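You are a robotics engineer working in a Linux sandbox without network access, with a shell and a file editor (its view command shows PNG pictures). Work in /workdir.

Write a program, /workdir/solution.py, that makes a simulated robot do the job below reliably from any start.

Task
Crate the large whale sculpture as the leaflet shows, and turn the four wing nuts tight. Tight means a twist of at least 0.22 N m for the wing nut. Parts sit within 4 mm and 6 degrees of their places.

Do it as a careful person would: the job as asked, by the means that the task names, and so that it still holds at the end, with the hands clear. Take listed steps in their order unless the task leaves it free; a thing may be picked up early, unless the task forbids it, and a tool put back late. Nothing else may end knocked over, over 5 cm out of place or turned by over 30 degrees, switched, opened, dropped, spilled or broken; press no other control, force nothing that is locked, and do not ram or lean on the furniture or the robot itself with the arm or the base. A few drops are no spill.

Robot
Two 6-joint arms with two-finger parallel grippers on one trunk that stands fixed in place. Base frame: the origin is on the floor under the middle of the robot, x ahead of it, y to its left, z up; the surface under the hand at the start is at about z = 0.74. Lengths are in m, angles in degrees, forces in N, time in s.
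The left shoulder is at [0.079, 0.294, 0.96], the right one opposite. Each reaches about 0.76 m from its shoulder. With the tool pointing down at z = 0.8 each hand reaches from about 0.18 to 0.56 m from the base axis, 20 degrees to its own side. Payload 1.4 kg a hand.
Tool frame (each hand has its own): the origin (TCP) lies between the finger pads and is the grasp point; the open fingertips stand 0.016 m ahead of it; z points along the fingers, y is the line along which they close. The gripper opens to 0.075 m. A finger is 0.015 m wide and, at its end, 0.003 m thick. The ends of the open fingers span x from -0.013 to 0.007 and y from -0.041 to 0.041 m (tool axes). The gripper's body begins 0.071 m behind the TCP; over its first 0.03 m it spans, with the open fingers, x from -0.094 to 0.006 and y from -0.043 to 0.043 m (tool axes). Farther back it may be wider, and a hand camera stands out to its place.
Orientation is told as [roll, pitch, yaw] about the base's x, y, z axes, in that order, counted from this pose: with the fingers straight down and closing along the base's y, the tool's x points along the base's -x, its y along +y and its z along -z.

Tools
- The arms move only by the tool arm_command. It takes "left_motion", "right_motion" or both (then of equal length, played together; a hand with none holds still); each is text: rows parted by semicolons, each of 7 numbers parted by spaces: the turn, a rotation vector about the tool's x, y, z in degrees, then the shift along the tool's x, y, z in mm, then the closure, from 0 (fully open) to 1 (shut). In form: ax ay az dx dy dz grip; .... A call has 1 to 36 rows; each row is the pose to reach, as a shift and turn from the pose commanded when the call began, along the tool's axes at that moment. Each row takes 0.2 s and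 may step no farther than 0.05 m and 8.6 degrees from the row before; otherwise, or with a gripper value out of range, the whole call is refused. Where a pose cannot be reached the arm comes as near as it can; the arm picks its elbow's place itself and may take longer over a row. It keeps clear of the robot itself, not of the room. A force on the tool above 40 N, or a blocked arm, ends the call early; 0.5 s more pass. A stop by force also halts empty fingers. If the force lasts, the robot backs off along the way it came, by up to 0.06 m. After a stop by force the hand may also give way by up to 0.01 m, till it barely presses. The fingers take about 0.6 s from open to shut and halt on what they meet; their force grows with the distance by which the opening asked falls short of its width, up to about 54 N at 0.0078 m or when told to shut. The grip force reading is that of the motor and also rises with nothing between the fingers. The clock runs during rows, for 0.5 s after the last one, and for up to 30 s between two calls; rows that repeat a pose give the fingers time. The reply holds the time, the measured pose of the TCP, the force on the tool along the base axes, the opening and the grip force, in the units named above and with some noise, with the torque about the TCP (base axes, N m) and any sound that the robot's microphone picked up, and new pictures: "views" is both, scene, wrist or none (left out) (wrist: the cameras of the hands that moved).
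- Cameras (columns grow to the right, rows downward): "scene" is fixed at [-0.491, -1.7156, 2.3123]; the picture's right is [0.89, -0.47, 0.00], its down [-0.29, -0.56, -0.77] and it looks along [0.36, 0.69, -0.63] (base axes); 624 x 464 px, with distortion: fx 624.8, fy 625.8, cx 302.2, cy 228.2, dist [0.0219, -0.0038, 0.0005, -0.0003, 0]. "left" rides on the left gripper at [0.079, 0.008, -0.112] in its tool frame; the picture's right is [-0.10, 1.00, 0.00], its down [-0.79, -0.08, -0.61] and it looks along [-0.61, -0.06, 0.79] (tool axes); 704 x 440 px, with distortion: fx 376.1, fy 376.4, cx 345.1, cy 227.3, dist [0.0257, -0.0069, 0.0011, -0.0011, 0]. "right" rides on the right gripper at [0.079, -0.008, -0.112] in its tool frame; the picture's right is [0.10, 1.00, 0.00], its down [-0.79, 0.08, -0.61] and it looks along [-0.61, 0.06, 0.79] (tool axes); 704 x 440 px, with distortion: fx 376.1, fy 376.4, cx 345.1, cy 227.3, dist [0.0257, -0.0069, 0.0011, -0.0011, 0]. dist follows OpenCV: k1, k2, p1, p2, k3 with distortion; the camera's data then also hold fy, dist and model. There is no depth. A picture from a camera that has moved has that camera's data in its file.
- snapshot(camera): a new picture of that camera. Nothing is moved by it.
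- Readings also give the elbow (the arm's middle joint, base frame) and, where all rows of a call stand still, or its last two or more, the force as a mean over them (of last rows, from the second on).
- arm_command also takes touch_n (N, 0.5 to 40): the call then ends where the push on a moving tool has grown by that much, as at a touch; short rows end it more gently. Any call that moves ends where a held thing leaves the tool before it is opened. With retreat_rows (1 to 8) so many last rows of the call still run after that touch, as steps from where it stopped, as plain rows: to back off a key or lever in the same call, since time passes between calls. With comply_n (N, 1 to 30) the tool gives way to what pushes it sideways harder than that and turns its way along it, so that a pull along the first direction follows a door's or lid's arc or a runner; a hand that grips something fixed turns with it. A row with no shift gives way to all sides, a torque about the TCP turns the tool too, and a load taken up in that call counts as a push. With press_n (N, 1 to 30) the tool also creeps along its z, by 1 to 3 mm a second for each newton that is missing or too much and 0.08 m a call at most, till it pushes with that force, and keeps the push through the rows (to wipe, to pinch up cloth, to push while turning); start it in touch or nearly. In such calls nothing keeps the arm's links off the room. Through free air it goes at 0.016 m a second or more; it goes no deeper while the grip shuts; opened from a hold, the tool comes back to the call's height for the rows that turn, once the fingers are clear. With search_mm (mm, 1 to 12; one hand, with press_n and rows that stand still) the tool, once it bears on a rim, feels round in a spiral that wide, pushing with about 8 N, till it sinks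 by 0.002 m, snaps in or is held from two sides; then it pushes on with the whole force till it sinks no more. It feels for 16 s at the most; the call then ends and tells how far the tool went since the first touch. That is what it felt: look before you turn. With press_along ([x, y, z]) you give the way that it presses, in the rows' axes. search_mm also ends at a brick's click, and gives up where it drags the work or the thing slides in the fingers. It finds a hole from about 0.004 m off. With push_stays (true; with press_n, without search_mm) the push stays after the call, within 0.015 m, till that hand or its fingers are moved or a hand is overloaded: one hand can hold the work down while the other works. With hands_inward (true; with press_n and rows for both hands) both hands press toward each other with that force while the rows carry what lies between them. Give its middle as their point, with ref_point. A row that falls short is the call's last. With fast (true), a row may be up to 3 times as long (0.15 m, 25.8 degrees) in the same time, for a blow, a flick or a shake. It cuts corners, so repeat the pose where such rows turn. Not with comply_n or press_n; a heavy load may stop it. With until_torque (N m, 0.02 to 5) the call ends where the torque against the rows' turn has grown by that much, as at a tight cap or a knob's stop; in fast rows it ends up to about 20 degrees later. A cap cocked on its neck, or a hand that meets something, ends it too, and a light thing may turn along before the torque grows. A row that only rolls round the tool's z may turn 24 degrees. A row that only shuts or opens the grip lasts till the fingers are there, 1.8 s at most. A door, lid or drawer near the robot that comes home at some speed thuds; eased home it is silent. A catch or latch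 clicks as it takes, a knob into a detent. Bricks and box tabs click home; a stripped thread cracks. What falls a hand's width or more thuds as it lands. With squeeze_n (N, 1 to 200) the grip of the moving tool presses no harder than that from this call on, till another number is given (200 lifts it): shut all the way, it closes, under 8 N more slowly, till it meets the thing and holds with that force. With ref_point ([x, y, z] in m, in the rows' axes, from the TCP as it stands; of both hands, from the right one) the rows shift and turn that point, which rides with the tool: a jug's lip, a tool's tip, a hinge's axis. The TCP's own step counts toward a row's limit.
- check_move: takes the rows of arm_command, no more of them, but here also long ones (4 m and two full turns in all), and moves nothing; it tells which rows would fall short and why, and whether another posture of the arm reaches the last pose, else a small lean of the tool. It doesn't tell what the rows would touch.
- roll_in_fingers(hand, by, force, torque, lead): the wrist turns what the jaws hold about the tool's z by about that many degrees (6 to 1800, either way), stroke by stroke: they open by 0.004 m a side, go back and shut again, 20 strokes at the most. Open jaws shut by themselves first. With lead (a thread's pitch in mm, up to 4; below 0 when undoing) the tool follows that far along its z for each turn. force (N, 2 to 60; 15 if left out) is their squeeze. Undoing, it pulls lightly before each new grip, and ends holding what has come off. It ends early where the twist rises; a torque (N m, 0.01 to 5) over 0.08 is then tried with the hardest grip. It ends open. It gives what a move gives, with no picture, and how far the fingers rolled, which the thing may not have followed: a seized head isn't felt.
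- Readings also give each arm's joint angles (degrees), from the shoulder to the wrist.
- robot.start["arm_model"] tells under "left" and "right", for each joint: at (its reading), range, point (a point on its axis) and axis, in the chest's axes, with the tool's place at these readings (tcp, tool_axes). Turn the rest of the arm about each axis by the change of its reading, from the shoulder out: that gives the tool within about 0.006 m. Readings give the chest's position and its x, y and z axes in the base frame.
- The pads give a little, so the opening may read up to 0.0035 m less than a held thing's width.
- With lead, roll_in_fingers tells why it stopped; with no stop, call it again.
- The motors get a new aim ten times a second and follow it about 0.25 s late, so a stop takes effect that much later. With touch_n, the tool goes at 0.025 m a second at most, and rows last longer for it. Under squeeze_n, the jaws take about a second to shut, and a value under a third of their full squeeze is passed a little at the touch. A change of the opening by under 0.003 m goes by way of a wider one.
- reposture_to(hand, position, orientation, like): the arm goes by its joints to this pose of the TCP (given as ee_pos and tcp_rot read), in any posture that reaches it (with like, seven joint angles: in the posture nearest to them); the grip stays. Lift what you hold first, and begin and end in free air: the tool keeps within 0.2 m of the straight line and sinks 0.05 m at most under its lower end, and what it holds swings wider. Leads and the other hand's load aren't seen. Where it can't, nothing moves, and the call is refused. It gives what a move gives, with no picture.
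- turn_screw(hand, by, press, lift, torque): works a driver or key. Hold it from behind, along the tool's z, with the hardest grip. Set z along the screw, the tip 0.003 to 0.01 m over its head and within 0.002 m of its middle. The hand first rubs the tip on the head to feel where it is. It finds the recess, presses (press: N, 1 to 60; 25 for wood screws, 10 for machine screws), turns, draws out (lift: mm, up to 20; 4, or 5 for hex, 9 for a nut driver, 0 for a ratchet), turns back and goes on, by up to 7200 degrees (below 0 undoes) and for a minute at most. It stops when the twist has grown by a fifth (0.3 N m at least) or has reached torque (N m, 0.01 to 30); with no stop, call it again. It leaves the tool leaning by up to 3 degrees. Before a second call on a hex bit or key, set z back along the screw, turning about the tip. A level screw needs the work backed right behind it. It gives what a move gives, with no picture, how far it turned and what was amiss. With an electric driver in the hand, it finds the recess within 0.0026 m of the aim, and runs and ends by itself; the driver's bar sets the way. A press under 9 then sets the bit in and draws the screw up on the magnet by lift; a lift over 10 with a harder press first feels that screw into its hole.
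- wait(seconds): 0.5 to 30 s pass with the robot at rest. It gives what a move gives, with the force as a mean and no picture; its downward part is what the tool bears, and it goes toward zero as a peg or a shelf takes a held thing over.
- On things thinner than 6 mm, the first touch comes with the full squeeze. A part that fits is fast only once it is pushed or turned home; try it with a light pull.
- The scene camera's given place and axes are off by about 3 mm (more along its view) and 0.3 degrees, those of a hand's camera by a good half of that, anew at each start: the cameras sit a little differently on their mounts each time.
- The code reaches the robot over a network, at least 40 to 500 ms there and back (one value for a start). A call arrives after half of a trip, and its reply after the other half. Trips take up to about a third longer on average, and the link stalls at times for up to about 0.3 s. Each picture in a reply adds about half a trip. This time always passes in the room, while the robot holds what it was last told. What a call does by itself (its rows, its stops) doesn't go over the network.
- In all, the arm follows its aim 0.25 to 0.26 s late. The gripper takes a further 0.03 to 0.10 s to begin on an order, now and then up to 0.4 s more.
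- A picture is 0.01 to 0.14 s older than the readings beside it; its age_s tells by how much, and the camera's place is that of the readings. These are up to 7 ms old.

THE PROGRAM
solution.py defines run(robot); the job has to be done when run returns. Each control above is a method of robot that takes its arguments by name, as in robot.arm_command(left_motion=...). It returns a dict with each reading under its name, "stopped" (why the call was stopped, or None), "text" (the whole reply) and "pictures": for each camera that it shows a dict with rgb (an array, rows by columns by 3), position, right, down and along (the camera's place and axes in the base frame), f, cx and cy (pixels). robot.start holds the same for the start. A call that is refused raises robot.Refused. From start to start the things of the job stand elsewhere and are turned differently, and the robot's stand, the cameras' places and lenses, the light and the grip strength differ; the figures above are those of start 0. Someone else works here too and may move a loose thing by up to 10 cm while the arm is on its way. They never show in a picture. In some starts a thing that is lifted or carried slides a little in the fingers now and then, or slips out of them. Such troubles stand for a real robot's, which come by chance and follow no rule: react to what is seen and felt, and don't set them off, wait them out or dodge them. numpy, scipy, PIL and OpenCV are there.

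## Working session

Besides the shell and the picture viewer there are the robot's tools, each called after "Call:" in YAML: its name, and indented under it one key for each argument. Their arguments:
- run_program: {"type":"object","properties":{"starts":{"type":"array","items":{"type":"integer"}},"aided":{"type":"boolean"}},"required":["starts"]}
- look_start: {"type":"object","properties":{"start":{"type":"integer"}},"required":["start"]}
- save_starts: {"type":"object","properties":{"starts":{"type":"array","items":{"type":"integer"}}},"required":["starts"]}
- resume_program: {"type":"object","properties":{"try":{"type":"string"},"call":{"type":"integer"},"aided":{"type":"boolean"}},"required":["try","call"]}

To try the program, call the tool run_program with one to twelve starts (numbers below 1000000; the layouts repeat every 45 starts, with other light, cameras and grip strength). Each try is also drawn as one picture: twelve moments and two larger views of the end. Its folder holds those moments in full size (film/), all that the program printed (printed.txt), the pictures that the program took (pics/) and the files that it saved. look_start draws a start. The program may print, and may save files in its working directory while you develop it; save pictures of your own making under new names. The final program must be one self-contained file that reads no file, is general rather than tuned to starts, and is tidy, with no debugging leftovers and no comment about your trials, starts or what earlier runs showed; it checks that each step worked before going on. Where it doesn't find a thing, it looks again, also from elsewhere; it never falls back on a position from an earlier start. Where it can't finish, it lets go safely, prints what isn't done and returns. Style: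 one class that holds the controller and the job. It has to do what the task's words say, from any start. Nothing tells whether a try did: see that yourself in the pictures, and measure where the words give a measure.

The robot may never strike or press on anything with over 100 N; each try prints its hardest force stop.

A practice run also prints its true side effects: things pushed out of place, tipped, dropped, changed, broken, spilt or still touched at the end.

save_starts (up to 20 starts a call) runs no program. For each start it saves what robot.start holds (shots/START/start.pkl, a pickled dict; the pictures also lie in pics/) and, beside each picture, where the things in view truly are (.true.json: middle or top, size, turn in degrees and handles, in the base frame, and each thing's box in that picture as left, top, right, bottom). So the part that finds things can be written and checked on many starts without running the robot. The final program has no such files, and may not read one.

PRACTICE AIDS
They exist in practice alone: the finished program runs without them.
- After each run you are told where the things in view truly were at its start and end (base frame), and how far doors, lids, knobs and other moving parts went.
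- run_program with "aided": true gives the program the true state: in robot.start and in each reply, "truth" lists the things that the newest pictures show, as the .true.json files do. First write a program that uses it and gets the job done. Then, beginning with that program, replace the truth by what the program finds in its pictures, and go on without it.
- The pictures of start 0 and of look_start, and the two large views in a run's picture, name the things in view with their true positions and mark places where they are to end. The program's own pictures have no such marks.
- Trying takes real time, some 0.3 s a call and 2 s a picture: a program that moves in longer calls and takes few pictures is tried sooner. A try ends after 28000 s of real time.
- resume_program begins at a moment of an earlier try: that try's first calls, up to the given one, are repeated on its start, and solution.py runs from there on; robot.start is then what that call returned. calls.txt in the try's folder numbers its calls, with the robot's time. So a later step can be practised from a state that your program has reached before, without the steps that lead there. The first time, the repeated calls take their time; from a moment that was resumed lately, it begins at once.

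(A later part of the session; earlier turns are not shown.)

```bash
cd /workdir && wc -l src/*.py && cat src/a_head.py src/b_geom.py src/c_shape.py
```

```text
    19 src/a_head.py
   104 src/b_geom.py
   149 src/c_shape.py
   219 src/d_parts.py
   167 src/e_view.py
   171 src/f_arm.py
   742 src/g_job.py
   263 src/h_plan.py
   375 src/i_carry.py
   112 src/j_nuts.py
    91 src/k_run.py
  2412 total
"""Crates the large whale sculpture: cradles, whale, posts, two rounds of slats, lid and four wing nuts.

All poses are 4 x 4 matrices in the crate's frame, whose origin is the middle of the base's top face. The arms' readings
are some degrees off, so one Kalman filter estimates their errors together with the poses of the things, from the edges
of each thing's model fitted to the hand cameras' pictures.
"""
from types import SimpleNamespace as Record

import cv2
import numpy as np
from scipy.optimize import linear_sum_assignment
from scipy.spatial import ConvexHull
from scipy.spatial.distance import cdist
from scipy.spatial.transform import Rotation

MM = 0.001
DEG = np.pi / 180
EX, EY, EZ = np.eye(3)
CUBE = np.array([(x, y, z) for x in (-1, 1) for y in (-1, 1) for z in (-1, 1)])


# ---------------------------------------------------------------- rigid poses

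def among(item, items):
    return any(item is other for other in items)


def unit(v):
    v = np.asarray(v, float)
    return v / np.maximum(np.linalg.norm(v, axis=-1, keepdims=True), 1e-12)


def norm(v):
    return np.linalg.norm(v, axis=-1)


def wrap(angle, period=2 * np.pi):
    return (angle + period / 2) % period - period / 2


def turn(vector):
    vector = np.asarray(vector, float)
    return cv2.Rodrigues(vector)[0] if vector.ndim == 1 else Rotation.from_rotvec(vector).as_matrix()


def rotvec(R):
    return Rotation.from_matrix(R).as_rotvec()


def pose(p=(0, 0, 0), R=np.eye(3)):
    p = np.asarray(p, float)
    T = np.zeros(np.broadcast_shapes(p.shape[:-1], R.shape[:-2]) + (4, 4))
    T[..., :3, :3], T[..., :3, 3], T[..., 3, 3] = R, p, 1
    return T


def flat(x, y, z, yaw=0.0):
    """An upright pose from millimetres and degrees."""
    return pose(np.array([x, y, z]) * MM, turn(EZ * yaw * DEG))


def inv(T):
    R = np.swapaxes(T[..., :3, :3], -1, -2)
    return pose(-(R @ T[..., :3, 3:])[..., 0], R)


def apply(T, points):
    points = np.asarray(points, float)
    if points.ndim == 1:
        return T[..., :3, :3] @ points + T[..., :3, 3]
    return points @ np.swapaxes(T[..., :3, :3], -1, -2) + T[..., None, :3, 3]


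def shifted(T, d):
    return pose(T[..., :3, 3] + d, T[..., :3, :3])


def swung(T, vector, point):
    """T turned by a rotation vector about a point."""
    return pose(point, turn(vector)) @ shifted(T, -np.asarray(point))


def nudge(T, d):
    """T moved by d = (shift, rotation vector) in its own axes."""
    return T @ pose(d[..., :3], turn(d[..., 3:]))


def offset(A, B):
    """The d for which nudge(A, d) is B."""
    D = inv(A) @ B
    return np.concatenate([D[..., :3, 3], rotvec(D[..., :3, :3])], -1)


def adjoint(T):
    """Takes a small nudge in the axes of T to the same motion in the axes that T is given in."""
    A = np.zeros((6, 6))
    A[:3, :3] = A[3:, 3:] = T[:3, :3]
    A[:3, 3:] = np.cross(T[:3, 3], T[:3, :3].T).T
    return A


def yaw_of(T):
    return np.arctan2(T[..., 1, 0], T[..., 0, 0])


def spread(shift_mm, turn_deg, axes=np.eye(3)):
    """Covariance of a nudge from its standard deviations along the columns of axes."""
    A = np.kron(np.eye(2), axes) * np.r_[np.ones(3) * shift_mm * MM, np.ones(3) * turn_deg * DEG]
    return A @ A.T


def grid(area, pitch, level):
    """Points on a level that fill the area between two corners."""
    return np.stack(np.meshgrid(*[np.arange(a, b, pitch) for a, b in np.transpose(area)], [level]), -1).reshape(-1, 3)


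def varied(poses, costs, count):
    """The indices of the cheapest poses that differ well from one another."""
    costs, chosen = costs.copy(), []
    while len(chosen) < count and np.isfinite(costs.min()):
        chosen.append(costs.argmin())
        costs[norm(offset(poses[chosen[-1]], poses) / np.repeat([0.02, 14 * DEG], 3)) < 1] = np.inf
    return chosen


# ---------------------------------------------------------------- shapes: edges to see and convex solids to avoid

def rectangle(w, h, x=0.0, y=0.0):
    return np.array([(-w, -h), (w, -h), (w, h), (-w, h)]) / 2 + (x, y)


def circle(radius, x=0.0, y=0.0, n=12):
    a = np.arange(n) * 2 * np.pi / n
    return np.c_[np.cos(a), np.sin(a)] * radius * (1 + 0.66 * (1 / np.cos(np.pi / n) - 1)) + (x, y)


def edge(a, b, n1, n2):
    """A straight edge, in millimetres, between faces with the normals n1 and n2."""
    return [("edge", np.array([a, b, unit(n1), unit(n2)], float))]


def rim(outline, z, up=1, hollow=False):
    """The edges round a level face, or round a hole in it; the outline runs anticlockwise."""
    return [piece for a, b in zip(outline, np.roll(outline, -1, 0))
            for piece in edge((*a, z), (*b, z), EZ * up, EZ * up if hollow else (b[1] - a[1], a[0] - b[0], 0))]


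def prism(outline, z0, z1, bevel=0.0):
    outline = np.asarray(outline, float)
    along = unit(np.roll(outline, -1, 0) - outline)
    sides = np.c_[along[:, 1], -along[:, 0], np.zeros(len(along))]
    pieces = rim(outline, z0 + bevel, -1) + rim(outline, z1 - bevel)
    for k, p in enumerate(outline):
        if np.cross(sides[k - 1], sides[k])[2] > 0.55:
            pieces += edge((*p, z0 + 1), (*p, z1 - 1), sides[k - 1], sides[k])
    return pieces


def pocket(outline, depth):
    floor = []
    for a, b in zip(outline, np.roll(outline, -1, 0)):
        wall = unit([a[1] - b[1], b[0] - a[0], 0]) - 0.45 * EZ
        floor += edge((*a, -depth), (*b, -depth), wall, wall)
    return rim(outline, 0, hollow=True) + floor


def tube(*stations):
    """A round body through stations (x, y, z, radius); its outline depends on the view."""
    return [("tube", np.array([a, b], float)) for a, b in zip(stations, stations[1:])]


def solid(corners):
    return [("solid", np.array(corners, float))]


def block(outline, z0, z1):
    return solid([(*p, z) for p in outline for z in (z0, z1)])


def moved(pieces, T):
    result = []
    for kind, data in pieces:
        data, places = data.copy(), 2 if kind == "edge" else len(data)
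        data[:, :3] = data[:, :3] @ T[:3, :3].T
        data[:places, :3] += T[:3, 3] / MM
        result.append((kind, data))
    return result


def stood_up(pieces):
    """Pieces drawn in the xy plane, turned into the xz plane."""
    return moved(pieces, pose(R=turn(EX * np.pi / 2)))


def make_shape(pieces, pitch, wide=1.0):
    """Samples the pieces every pitch millimetres into arrays in metres; its tubes are so much wider along y."""
    edges, tubes, planes, corners = [np.zeros((0, 12))], [np.zeros((0, 9))], [], []
    for kind, data in pieces:
        if kind == "solid":
            planes.append(np.unique(ConvexHull(data * MM).equations.round(6), axis=0))
            corners.append(data * MM)
            continue
        step = data[1] - data[0]
        n = max(1, round(norm(step) / pitch))
        line = (data[0] + np.outer((np.arange(n) + 0.5) / n, step)) * MM
        if kind == "edge":
            edges.append(np.c_[line, np.tile(np.r_[unit(step), data[2], data[3]], (n, 1))])
        else:
            tubes += [np.c_[line, np.tile(np.r_[unit(step[:3]), step[3] / norm(step[:3]), side], (n, 1))]
                      for side in (1, -1)]
    most = max(len(p) for p in planes)
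    low, high = np.vstack(corners).min(0), np.vstack(corners).max(0)
    shape = Record(edges=np.vstack(edges), tubes=np.vstack(tubes), corners=corners, middle=(low + high) / 2,
                   half=(high - low) / 2, pitch=pitch, stretch=np.array([1, wide, 1]),
                   planes=np.array([p[np.arange(most) % len(p)] for p in planes]))
    trial = np.random.default_rng(0).uniform(low, high, (1500, 3))
    shape.core = trial[distance(shape, trial) < -1.2 * MM][:24]
    return shape


def outline(shape, eye, every=1):
    """Points and tangents of the shape's edges, and which of them face each eye; all in the shape's frame."""
    E, U, eye = shape.edges[::every], shape.tubes[::every | 1], eye[..., None, :]
    ray = unit(eye - E[:, :3])
    facing = np.maximum((ray * E[:, 6:9]).sum(-1), (ray * E[:, 9:12]).sum(-1)) > 0.08
    points, tangents = np.broadcast_to(E[:, :3], ray.shape), np.broadcast_to(E[:, 3:6], ray.shape)
    if not len(U):
        return points, tangents, facing
    ray = unit(eye / shape.stretch - U[:, :3])
    across = U[:, 4:7] - ray * (ray * U[:, 4:7]).sum(-1, keepdims=True)
    lean = np.clip(U[:, 7] / np.maximum(norm(across), 0.02), -1, 1)[..., None]
    normal = U[:, 8:] * np.sqrt(1 - lean ** 2) * np.cross(ray, unit(across)) - lean * unit(across)
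    return (np.concatenate([points, (U[:, :3] + U[:, 3:4] * normal) * shape.stretch], -2),
            np.concatenate([tangents, np.cross(ray, normal) * shape.stretch], -2),
            np.concatenate([facing, np.abs(lean[..., 0]) < 1], -1))


def distance(shape, points):
    """A lower bound of each point's distance from the shape, below zero inside it."""
    planes = shape.planes.reshape(-1, 4).astype(np.float32)
    heights = planes[:, :3] @ points.reshape(-1, 3).T.astype(np.float32) + planes[:, 3:]
    return heights.reshape(*shape.planes.shape[:2], -1).max(1).min(0).reshape(points.shape[:-1])


def gaps_to(scenery, middles, radii, most):
    """The gap, up to most, between each ball and the nearest of some [(shape, pose)]."""
    points, radii = np.ascontiguousarray(middles.reshape(-1, 3).T), np.broadcast_to(radii, middles.shape[:-1]).ravel()
    gaps, low, high = np.full(len(radii), most), (points - radii).min(1), (points + radii).max(1)
    for shape, T in scenery:
        middle, half = apply(T, shape.middle), np.abs(T[:3, :3]) @ shape.half + most
        if (middle + half > low).all() and (middle - half < high).all():
            local = T[:3, :3].T @ (points - middle[:, None])
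            near = np.flatnonzero((np.abs(local) - shape.half[:, None]).max(0) - radii < gaps)
            if len(near):
                gaps[near] = np.minimum(gaps[near], distance(shape, local[:, near].T + shape.middle) - radii[near])
    return gaps.reshape(middles.shape[:-1])


def hidden(shape, eye, points):
    """Which points lie behind the shape; all in the shape's frame."""
    length = norm(points - eye)
    rays = (points - eye) / length[:, None]
    depth, radius = rays @ (shape.middle - eye), norm(shape.half)
    near = np.flatnonzero((np.sum((shape.middle - eye) ** 2) - depth ** 2 < radius ** 2) & (depth - radius < length))
    result = np.zeros(len(points), bool)
    if len(near):
        slope = np.tensordot(rays[near], shape.planes[..., :3], (1, 2)) + 1e-12
        t = -(shape.planes[..., :3] @ eye + shape.planes[..., 3] + 0.4 * MM) / slope
        enter = np.maximum(np.where(slope < 0, t, -np.inf).max(2), 0)
        leave = np.minimum(np.where(slope > 0, t, np.inf).min(2), length[near, None])
        result[near] = (enter < leave).any(1)
    return result
```

```bash
cd /workdir && cat src/d_parts.py src/f_arm.py
```

```text
# ---------------------------------------------------------------- the kit (millimetres)

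TABLE = -25.7
RODS = [(x, y) for x in (63, -63) for y in (118, -118)]
ROD_TOP = 111.5
SLOTS = (22.0, -64.0)
SUNK = -4.8                 # the floor of the slots and sockets
POST_TOP = SUNK + 95
LID_TOP = POST_TOP + 9.5
RACK_FLOOR = 6.0
NUT_TRAVEL = (106.9, 100.7)  # the height of a nut's foot where the thread starts, and on the lid
PITCH = 1.0


def base_shape():
    """The plate with its sockets, slots and rods, and the four corner stops round it."""
    plate = rectangle(168, 278)
    pieces = prism(plate, -11, 0) + block(plate, TABLE, SUNK)
    top = [(-29.5, 29.5, 30.6, 139), (-29.5, 29.5, -55.4, 13.4), (-29.5, 29.5, -139, -72.6)]
    for s in (1, -1):
        top += [(29.5 * s, 48.4 * s, -139, 139), (29.5 * s, 84 * s, -103.4, 103.4), (77.6 * s, 84 * s, -139, 139),
                (-84, 84, 132.6 * s, 139 * s)]
    for x0, x1, y0, y1 in top:
        pieces += block([(x, y) for x in (x0, x1) for y in (y0, y1)], -11, 0)
    for x, y in RODS:
        pieces += pocket(rectangle(29.2, 29.2, x, y), -SUNK) + block(circle(2.7, x, y, 6), SUNK, ROD_TOP)
        pieces += tube((x, y, 0, 2.8), (x, y, 85, 2.8)) + tube((x, y, 88, 2.95), (x, y, 109, 2.95))
        pieces += rim(circle(2.2, x, y, 6), ROD_TOP, hollow=True)
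        pieces += block(rectangle(43, 50, 81.5 * np.sign(x), 120 * np.sign(y)), TABLE, -14)
    for y in SLOTS:
        pieces += pocket(rectangle(59, 17.2, 0, y), -SUNK)
    return make_shape(pieces, 3.5)


def post_shape():
    """Its grooves face +x and +y."""
    a, g, d = 14, 4.5, 7.5
    section = [(-a, -a), (a, -a), (a, -g), (d, -g), (d, g), (a, g), (a, a), (g, a), (g, d), (-g, d), (-g, a), (-a, a)]
    pieces = prism(section, 0, 95, 1.0) + rim(circle(3.5), 95, 1, True) + rim(circle(3.5), 0, -1, True)
    for x0, y0, x1, y1 in ((-a, -a, d, d), (0, -a, a, -g), (-a, 0, -g, a), (g, g, a, a)):
        pieces += block([(x0, y0), (x1, y0), (x1, y1), (x0, y1)], 0.5, 94.5)
    return make_shape(pieces, 2.5)


def cradle_shape():
    half = [(28.7, 0.3), (28.7, 35.3), (22.6, 35.3), (4.5, 20.8)]
    pieces = prism(half + [(-x, z) for x, z in half[::-1]], -7.8, 7.8) + block(rectangle(58, 21, 0, 10.5), -8, 8)
    for s in (1, -1):
        pieces += block([(4.5 * s, 0), (29 * s, 0), (29 * s, 35.5), (22.6 * s, 35.5), (4.5 * s, 21)], -8, 8)
    return make_shape(stood_up(pieces), 2.0)


def slat_pieces(length):
    a, e = length / 2, length / 2 - 13.8
    half = [(e, 4.5), (e, 0.3), (a, 0.3), (a, 43.7), (e, 43.7), (e, 39.5)]
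    pieces = prism(half + [(-x, z) for x, z in half[::-1]], -4, 4) + block(rectangle(length, 35, 0, 22), -4, 4)
    for s in (1, -1):
        pieces += block(rectangle(a - e, 44, s * (a + e) / 2, 22), -4, 4)
    return stood_up(pieces)


def rack_places():
    return [flat(0, 34 * (k - 1.5), RACK_FLOOR) for k in range(4)]


def rack_shape(length, filled):
    pieces = prism(rectangle(length, 136), 0, 16.5) + block(rectangle(length, 136), 0, 16.2)
    for place in rack_places() if filled else ():
        pieces += moved(slat_pieces(length), place)
    return make_shape(pieces, 4.0)


def lid_shape():
    top, bar = LID_TOP - POST_TOP, rectangle(21.2, 130)
    pieces = prism(rectangle(272, 162), 0, top) + prism(bar, top, 30.5) + block(bar, top, 31)
    pieces += block(rectangle(272, 40), 0, top)
    for s in (1, -1):
        pieces += rim(rectangle(192, 21, 0, 30.5 * s), top, hollow=True)
        pieces += block(rectangle(272, 40, 0, 61 * s), 0, top) + block(rectangle(40, 162, 116 * s), 0, top)
        for r in (1, -1):
            pieces += rim(circle(3.85, 118 * s, 63 * r, 8), top, hollow=True)
    return make_shape(pieces, 4.0)


def nut_shape():
    wing = np.array([(7.6, 2.5), (13.2, 4.8), (17.8, 11), (17.5, 16.3), (14.6, 18.3), (9.3, 16.1), (6.5, 9)])
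    pieces = tube((0, 0, 0.5, 7.9), (0, 0, 8.3, 7.8)) + block(circle(7.7, n=10), 0, 8.8) + rim(circle(3.4), 8.8, hollow=True)
    pieces += rim(circle(7.7, n=16), 8.8) + rim(circle(7.8, n=16), 0, -1) + rim(circle(3.4), 0, -1, True)
    for yaw in (0, 180):
        pieces += moved(stood_up(prism(wing, -1.7, 1.7) + block(wing, -1.8, 1.8)), flat(0, 0, 0, yaw))
    return make_shape(pieces, 1.5)


def whale_shape():
    """Its head points along +x."""
    wide = 1.11
    body = [(-54, 28.8, 3.5), (-44, 24.6, 5.5), (-32, 21.2, 8.5), (-18, 20, 12.2), (0, 20.6, 16.8), (20, 20.1, 19.7),
            (40, 20.2, 19.9), (54, 19, 18.9), (66, 17.7, 14.4), (74, 17.6, 10), (79, 18, 5.8)]
    fins = [[(50.7, 23, 12.1), (43.9, 35.6, 8.2), (33.6, 42.8, 6), (9.2, 51.2, 2.3), (20.2, 36.2, 4.2), (30.5, 22, 12.7)],
            [(-51.8, 5, 28.1), (-62.5, 22.2, 30.3), (-80.6, 38, 33.2), (-76.3, 18.8, 31.7), (-70.5, 0, 31.6)]]
    pieces = tube(*[(x, 0, z, r) for x, z, r in body])
    rings = [[(x, y * wide, z + up) for y, up in circle(0.95 * r, n=10)] for x, z, r in [*body[::2], (83, 18, 2)]]
    for a, b in zip(rings, rings[1:]):
        pieces += solid(a + b)
    for fin in fins:
        for s in (1, -1):
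            points = np.array(fin, float) * (1, s, 1)
            pieces += [piece for a, b in zip(points, points[1:]) for piece in edge(a, b, EZ, -EZ)]
            pieces += solid(np.vstack([points + 0.3 * EZ, points - 0.3 * EZ]))
    return make_shape(pieces, 3.0, wide)


def hold(point, axis, width, cost, depth=5.0, rough=False):
    """A way to pinch a part: the point lies between the pads, depth ahead of the TCP, and the fingers close along axis.
    A rough hold will do for fetching the part but not for fitting it."""
    return Record(point=np.array(point, float), axis=unit(axis), width=width, cost=cost, rough=rough,
                  pad=np.array([depth / 4 - 4, 0, depth]))


def make_part(name, shape, colour, holds=(), twins=(), lying=(), period=180, guises=(0,), skews=(), weight=0.0,
              snug=(0.7, 0.7, 0.6, 1.2, 1.2, 1.2)):
    """twins: axes of half turns that leave it the same; lying: turns that bring it to its other ways of resting;
    guises: yaws at which it looks much the same; skews: turns that the closing fingers may give it;
    snug: how near to its seat it comes to rest, in millimetres and degrees."""
    corners = np.vstack(shape.corners)
    rests = [pose()] + [pose(-np.r_[(R @ shape.middle)[:2], (corners @ R.T)[:, 2].min()], R)
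                        for R in (turn(np.array(v) * DEG) for v in lying)]
    grasps = []
    for h in holds:
        middles, radii = spread_hand(hand_balls(0), (h.width + 3) * MM)
        for y in (h.axis, -h.axis):
            z = turn(np.outer(np.arange(0, 360, 6) * DEG, y)) @ unit(np.cross(y, np.cross(y, EZ if abs(y[2]) < 0.9 else EY)))
            R = np.stack([np.cross(y, z), np.broadcast_to(y, z.shape), z], -1)
            G = pose((h.point - R @ h.pad) * MM, R)
            clear = (distance(shape, apply(G, middles)) > radii).all(1)
            grasps += [(T, h.point * MM, h.width * MM, h.cost, h.rough) for T in G[clear]]
    grasps, pinches, widths, costs, rough = map(np.array, zip(*grasps)) if grasps else [()] * 5
    return Record(name=name, shape=shape, colour=colour, rests=rests, period=period * DEG, weight=weight,
                  twins=[pose()] + [swung(pose(), unit(axis) * np.pi, shape.middle) for axis in twins],
                  guises=[flat(0, 0, 0, yaw) for yaw in guises], grasps=grasps, pinches=pinches, widths=widths, costs=costs,
                  rough=rough, snug=np.array(snug), skews=[np.zeros(3)] + [np.array(skew) * sign * DEG for skew in skews for sign in (1, -1)])


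def make_kit():
    kit = Record(base=make_part("base", base_shape(), "wood"))
    kit.cradle = make_part(
        "cradle", cradle_shape(), "grey", twins=[EZ], lying=[(90, 0, 0), (0, 90, 0), (180, 0, 0)],
        skews=[EZ * 12, EZ * 24, EZ * 36, EZ * 48, EX * 15, EX * 30, (20, 0, 20), (20, 0, -20), (15, 0, 36), (15, 0, -36)],
        holds=[hold((0, 0, 14), EY, 16, 0), *[hold((x, 0, 22), EY, 16, 0.4) for x in (17, -17)],
               hold((0, 0, 24), EX, 58, 0.5, rough=True), hold((0, 0, 29), EX, 58, 2, 11, True),
               *[hold((x, 0, 28), EY, 16, 1, 11, True) for x in (24, -24)]])
    kit.whale = make_part(
        "whale", whale_shape(), "red", period=360, weight=1.0, skews=[EZ * 12, EZ * 24], snug=(1.5, 1, 1, 3, 3, 1.5),
        holds=[*[hold((x, 0, 23), turn(EX * roll) @ EY, 44, abs(x - 24) / 20 + 4 * abs(roll))
                 for x in (14, 24, 34) for roll in (0, 0.2, -0.2, 0.4, -0.4)],
               *[hold((-26, 0, 21), turn(EX * roll) @ EY, 25, 3, 8, True) for roll in (0, 0.4, -0.4, 0.6, -0.6, 0.8, -0.8)]])
    kit.post = make_part(
        "post", post_shape(), "wood", period=360, guises=(0, 90, 180, 270), twins=[(1, 1, 0)], lying=[(90, 0, 0)], weight=0.4,
        skews=[EZ * 12, EZ * 24, EX * 15, EY * 15],
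        holds=[hold((0, 0, z), axis, 28, abs(z - 47.5) / 80 + (depth > 5), depth) for axis in (EX, EY)
               for z, depth in ((7, 10), (12, 5), (30, 5), (47.5, 5), (65, 5), (83, 5), (88, 10))])
    kit.racks = {}
    for name, length, along in (("long", 220, (0, 25, -25, 50, -50, 70, -70)), ("short", 110, (0, 14, -14, 28, -28))):
        setattr(kit, name, make_part(
            name + " slat", make_shape(slat_pieces(length), 3.0), "wood", twins=[EZ, EX, EY], lying=[(90, 0, 0)],
            weight=length / 500, snug=(0.7, 0.7, 0.6, 1.5, 0.4, 0.4),
            holds=[*[hold((x, 0, z), EY, 8, (x / 40) ** 2, 6) for x in along for z in (30, 14)],
                   *[hold((x, 0, 22), EZ, 35, 1, 13, True) for x in along[:5]]]))
        kit.racks[name] = [make_part(name + " rack", rack_shape(length, filled), "wood") for filled in (True, False)]
    kit.lid = make_part(
        "lid", lid_shape(), "wood", twins=[EZ], weight=2.0, skews=[EY * 6, EY * 12], snug=(0.7, 0.7, 0.6, 0.3, 0.3, 0.4),
        holds=[hold((0, y, z), EX, 21, abs(y) / 10 + (z - 23) / 6) for y in (0, 12, -12) for z in (23, 26)])
    kit.nut = make_part(
        "nut", nut_shape(), "grey", twins=[EZ], skews=[EZ * 15, EZ * 30], snug=(0.6, 0.6, 1, 2, 2, 10),
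        holds=[hold((0, 0, 6), EY, 16, 0, 11.5), hold((0, 0, 13), EX, 35.6, 1, 9),
               *[hold((x, 0, 13), EY, 3.6, 2, 12, True) for x in (13.5, -13.5)]])
    return kit


def make_steps(kit):
    """The leaflet's steps, each a list of seats. rise: how far above its seat a part meets the crate;
    releases: from how far above its seat, and at what lean, the part may be left to slide home."""
    def seat(part, x, y, z, yaw, mouth, releases=((0, 0),)):
        return Record(part=part, T=flat(x, y, z, yaw), rise=(mouth - z) * MM, releases=np.array(releases) * (MM, DEG),
                      slant=(8 if part is kit.whale else 5.5) * DEG, thing=None, done=False, foreseen=False)

    def slats(z):
        most = POST_TOP - 15 - z
        releases = [(drop, 0) for drop in np.linspace(0, most, 3 if z else 5)]
        releases += [(most + more, lean * s) for more, lean in ((0, 3.5), (3, 5.5)) for s in (1, -1)]
        return ([seat(kit.long, x, 0, z, 90, POST_TOP, releases) for x in (63, -63)]
                + [seat(kit.short, 0, y, z, 0, POST_TOP, releases) for y in (118, -118)])

    return {"cradles": [seat(kit.cradle, 0, y, SUNK, 0, 0) for y in SLOTS],
            "whale": [seat(kit.whale, 0, 0, 15, -90, 32)],
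            "posts": [seat(kit.post, x, y, SUNK, yaw, ROD_TOP) for (x, y), yaw in zip(RODS, (180, 90, 270, 0))],
            "lower slats": slats(0), "upper slats": slats(44),
            "lid": [seat(kit.lid, 0, 0, POST_TOP, 90, ROD_TOP)],
            "wing nuts": [seat(kit.nut, x, y, NUT_TRAVEL[0], 0, ROD_TOP) for x, y in RODS]}


def stand_shape():
    """The robot's own platform, the arms' feet and the mast, in the robot's frame."""
    pieces = block(rectangle(300, 846, 13), 785, 878) + block(circle(60, -60, n=6), 878, 1600)
    for y in (300, -300):
        pieces += block(circle(70, 55, y, 8), 878, 1020)
    return make_shape(pieces, 10.0)


def room_shape():
    """What stands round the work: the wall on the left and the leaflet with the box beside it."""
    leaflet = solid([(x, y, z) for y in (-260, 270) for x, z in ((252, TABLE), (397, 235), (480, TABLE))])
    return make_shape(leaflet + block(rectangle(1500, 100, 0, 650), -300, 900)
                      + block(rectangle(200, 340, 420, 430), TABLE, 90), 10.0)


PLATE_POINTS = np.array([(x, y, 0) for x in (-70, -25, 25, 70) for y in (-125, -80, -25, 45, 90, 125)]) * MM


# ---------------------------------------------------------------- the arms

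LIMITS = np.radians([[-142, 167], [-82, 112], [32, 169], [-82, 82], [8, 172], [-115, 115]]).T   # where it follows truly
STIFFNESS = np.array([80.0, 80.0, 80.0, 12.0, 10.0, 10.0])       # N m a radian
# An arm's errors, as (expected, standard deviation): each joint's offset, a share that changes from posture to posture,
# its play, its give per N m and its play under weight; then the nudge of the arm's root and that of its tool.
ERRORS = [(np.zeros(6), np.radians([1.0, 1.0, 1.0, 3.0, 3.0, 3.0])),
          (np.zeros(6), np.radians([0.08, 0.08, 0.08, 0.12, 0.12, 0.12])),
          (np.radians([0.11, 0.05, 0.03, 0.03, 0.03, 0.03]), np.radians(np.full(6, 0.04))),
          (np.radians([0.0, 0.04, 0.04, 0.4, 0.3, 0.3]), np.radians([0.001, 0.03, 0.05, 0.15, 0.2, 0.2])),
          (np.radians([0.0, 0.0, 0.0, 0.1, 0.14, 0.05]), np.radians([0.001, 0.001, 0.001, 0.1, 0.06, 0.06])),
          (np.zeros(6), np.r_[np.array([10, 10, 5]) * MM, np.radians([0.3, 0.3, 0.3])]),
          (np.zeros(6), np.r_[np.full(3, 2.5 * MM), np.radians([0.25, 0.25, 0.25])])]
ARM_STATES = 6 * len(ERRORS)
LOCAL, ROOT, TOOL = slice(6, 12), slice(30, 36), slice(36, 42)


def about(axis, angle):
    T = np.zeros(np.shape(angle) + (4, 4))
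    i, j = (axis + 1) % 3, (axis + 2) % 3
    T[..., axis, axis] = T[..., 3, 3] = 1
    T[..., i, i] = T[..., j, j] = np.cos(angle)
    T[..., j, i] = np.sin(angle)
    T[..., i, j] = -T[..., j, i]
    return T


def shoulder(side):
    return np.array([0.06, -0.3 * side, 0.96])


def chain(side, q):
    """The frames after each joint and the tool's, in the robot's frame; side is 1 on the right and -1 on the left."""
    steps = ((shoulder(side), 2, side), ((0.02, 0, 0), 1, 1), ((0, 0, 0.264), 1, 1), ((-0.06, 0, 0.245), 1, 1),
             ((0, 0, 0.074), 0, side), ((0, 0, 0), 1, 1))
    frames = [np.eye(4)]
    for k, (step, axis, sign) in enumerate(steps):
        joint = about(axis, sign * q[..., k])
        joint[..., :3, 3] = step
        frames.append(frames[-1] @ joint)
    return frames[1:] + [frames[-1] @ pose((0.044, 0.1663 * side, 0), np.array([[1, 0, 0], [0, 0, side], [0, -side, 0]]))]


def joint_axes(side, frames):
    """Each joint's point and direction."""
    axes = [sign * F[..., :3, axis] for F, axis, sign in zip(frames, (2, 1, 1, 1, 0, 1), (side, 1, 1, 1, side, 1))]
    return np.stack([F[..., :3, 3] for F in frames[:6]], -2), np.stack(axes, -2)


def jacobian(side, frames):
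    """How the joints nudge the tool, in its own axes."""
    points, axes = joint_axes(side, frames)
    R, p = frames[6][:3, :3], frames[6][:3, 3]
    return np.vstack([(np.cross(axes, p - points) @ R).T, (axes @ R).T])


def joints_for(side, T):
    """The joint angles that put the tool at T; the elbow is straight where T is out of reach."""
    w = apply(T, (-0.044, 0, -0.1663)) - shoulder(side)
    q1 = np.arctan2(w[..., 1], w[..., 0])
    z = (about(2, -q1) @ T)[..., :3, 2]
    q5 = np.arccos(np.clip(side * z[..., 1], -1, 1))
    pitch = wrap(np.arctan2(z[..., 0], z[..., 2]) - np.pi / 2) + np.pi / 2
    out, up = np.hypot(w[..., 0], w[..., 1]) - 0.02 - 0.074 * np.sin(pitch), w[..., 2] - 0.074 * np.cos(pitch)
    upper, fore = 0.264, np.hypot(0.06, 0.245)
    bend = np.arccos(np.clip((out ** 2 + up ** 2 - upper ** 2 - fore ** 2) / (2 * upper * fore), -1, 1))
    q2 = np.arctan2(out, up) - np.arctan2(fore * np.sin(bend), upper + fore * np.cos(bend))
    q3 = bend + np.arctan2(0.06, 0.245)
    x = (about(0, -side * q5) @ about(1, -pitch) @ about(2, -q1) @ T)[..., :3, 0]
    return np.stack([side * q1, q2, q3, pitch - q2 - q3, q5, np.arctan2(-x[..., 2], x[..., 0])], -1)


def within_range(side, q):
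    """The posture within the joints' range that puts the tool nearest to where q puts it."""
    goal, weights = chain(side, q)[6], np.repeat([1 / MM, 5 / DEG], 3)
    q, held = q.copy(), np.zeros(6, bool)
    while (beyond := np.clip(q, *LIMITS) - q).any():
        worst = np.abs(beyond).argmax()
        q[worst], held[worst] = np.clip(q, *LIMITS)[worst], True
        for _ in range(3):
            frames = chain(side, q)
            A = (jacobian(side, frames) * weights[:, None])[:, ~held]
            q[~held] += np.linalg.solve(A.T @ A + 100 * np.eye(A.shape[1]), A.T @ (offset(frames[6], goal) * weights))
    return q


def weight_torques(side, frames, load=0.0):
    """The torque on each joint from the arm's own weight and from a load in newtons."""
    points, axes = joint_axes(side, frames)
    links = (points[..., 1:4, :] + points[..., 2:5, :]) / 2
    places = [*np.moveaxis(links, -2, 0), points[..., 4, :], apply(frames[6], (-0.035, 0, -0.1)), frames[6][..., :3, 3]]
    torques = 0
    for place, newtons, last in zip(places, (12.8, 8.8, 4.4, 3.4, 7.8, load), (1, 2, 3, 4, 5, 5)):
        arm = place[..., None, :] - points
        torques = torques + newtons * (arm[..., 0] * axes[..., 1] - arm[..., 1] * axes[..., 0]) * (np.arange(6) <= last)
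    return torques


def friction(side, q):
    """How far each moving joint trails its aim; the shoulder's friction grows with its load."""
    load = abs(weight_torques(side, chain(side, q))[1])
    return np.radians([0.18, 0.12 + 0.055 * load, 0.33, 0.26, 0.22, 0.28])


def strain(q, margin=2):
    """How awkward a posture is: infinite beyond the joints' range, and growing toward its ends."""
    room = np.minimum(q - LIMITS[0], LIMITS[1] - q) / DEG
    cost = (np.maximum(1 - room / (10, 10, 18, 7, 30, 10), 0) ** 2).sum(-1)
    return np.where(room.min(-1) > margin, cost, np.inf)


def finger_bodies(width):
    """The corners of the convex pieces of the fingers and of the gripper's body, in the tool's frame."""
    pieces = ([(6.5, 16, 0, 3), (-5, 16, 0, 3), (-29, -10, 0.5, 7), (7, -10, 0.5, 7)],
              [(7, -10, 0.5, 7), (-29, -10, 0.5, 7), (-55, -36, 1.5, 17), (-55, -61, 2, 25), (8.5, -61, 2, 25), (8, -51, 2, 25)],
              [(-55, -36, 1.5, 17), (-96, -51, 2, 25), (-96, -61, 2, 25), (-55, -61, 2, 25)])
    bodies = [np.array([(x, s * (width / MM / 2 + y), z) for x, z, *faces in piece for y in faces]) * MM
              for piece in pieces for s in (1, -1)]
    return bodies + [np.array([(x, y, z) for x in (7, -97) for y in (-half, half) for z in levels]) * MM
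                     for half, levels in ((43, (-71, -86)), (37, (-61, -71)))]


def fingertip_shape():
    """The outline of the open fingers' ends as the hand's camera sees it."""
    pieces = block(rectangle(100, 90, -45), -86, -80)
    for s in (1, -1):
        line = np.array([(7, 44.6, -10), (6.5, 40.3, 16.5), (6.5, 37.5, 16), (-4.5, 37.5, 16), (-27, 37.5, -10)]) * (1, s, 1)
        pieces += [piece for a, b in zip(line, line[1:]) for piece in edge(a, b, EX, -EZ)]
    return make_shape(pieces, 1.5)


def tool_turn(heading, tilt, yaw=0.0):
    """The tool's axes when it leans by tilt toward the heading and is rolled by yaw; all in degrees."""
    return turn(EZ * heading * DEG) @ turn(EY * -tilt * DEG) @ turn(EZ * yaw * DEG) * (-1, 1, -1)


def lookouts(side):
    """Postures well above the bench from which to search it."""
    poses = [pose(shoulder(side) + (radius, 0, height), tool_turn(0, tilt, yaw)) for radius in (0.26, 0.34, 0.42, 0.5)
             for height in (0.0, 0.07, 0.14) for tilt in (-12, 4, 20, 35) for yaw in (-70, -35, 0, 35, 70)]
    postures = joints_for(side, np.array(poses))
    postures = postures[strain(postures) < 0.3]
    return np.concatenate([postures + np.eye(6)[0] * heading * DEG for heading in range(-60, 70, 14)])


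def hand_balls(side):
    """Balls that cover the hand: middle, radius and the finger (1, -1, or 0 for none) that each moves with."""
    balls = []
    for z, edge_x, thick in ((14.4, -6.5, 3.2), (9, -11.5, 4), (2, -18, 5), (-7, -26, 6.5), (-19, -38, 11), (-33, -52, 17),
                             (-48, -80, 24)):
        r = thick / 2
        for x in np.linspace(7 - r, edge_x + r, int((7 - edge_x - thick) / max(4.5, 1.4 * r)) + 2):
            balls += [(x, s * r, z, r, s) for s in (1, -1)]
    balls += [(x, y, -73, 15, 0) for x in (-4, -30, -57, -84) for y in (-32, -11, 11, 32)]
    balls += [(-46, 0, z, 34, 0) for z in (-110, -145, -180)] + [(x, -4 * side, -119, 8, 0) for x in (0, 20, 40, 58)]
    return np.array(balls + [(83, -8 * side, -118, 17, 0)]) * (MM, MM, MM, MM, 1)


def spread_hand(balls, width):
    """Middles and radii of the hand's balls at an opening."""
    return balls[:, :3] + np.multiply.outer(width, balls[:, 4:] * EY / 2), balls[:, 3]


def arm_balls(side, frames):
    """Middles and radii of balls that cover the wrist and the forearm."""
    elbow, wrist = frames[2][..., :3, 3], frames[3][..., :3, 3]
    middles = [apply(frames[4], (-0.07, 0.0, 0.0)), frames[4][..., :3, 3]]
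    middles += [wrist + (elbow - wrist) * k / 4 for k in range(5)]
    return np.stack(middles, -2), np.array([48, 38, 42, 38, 38, 38, 48]) * MM
```

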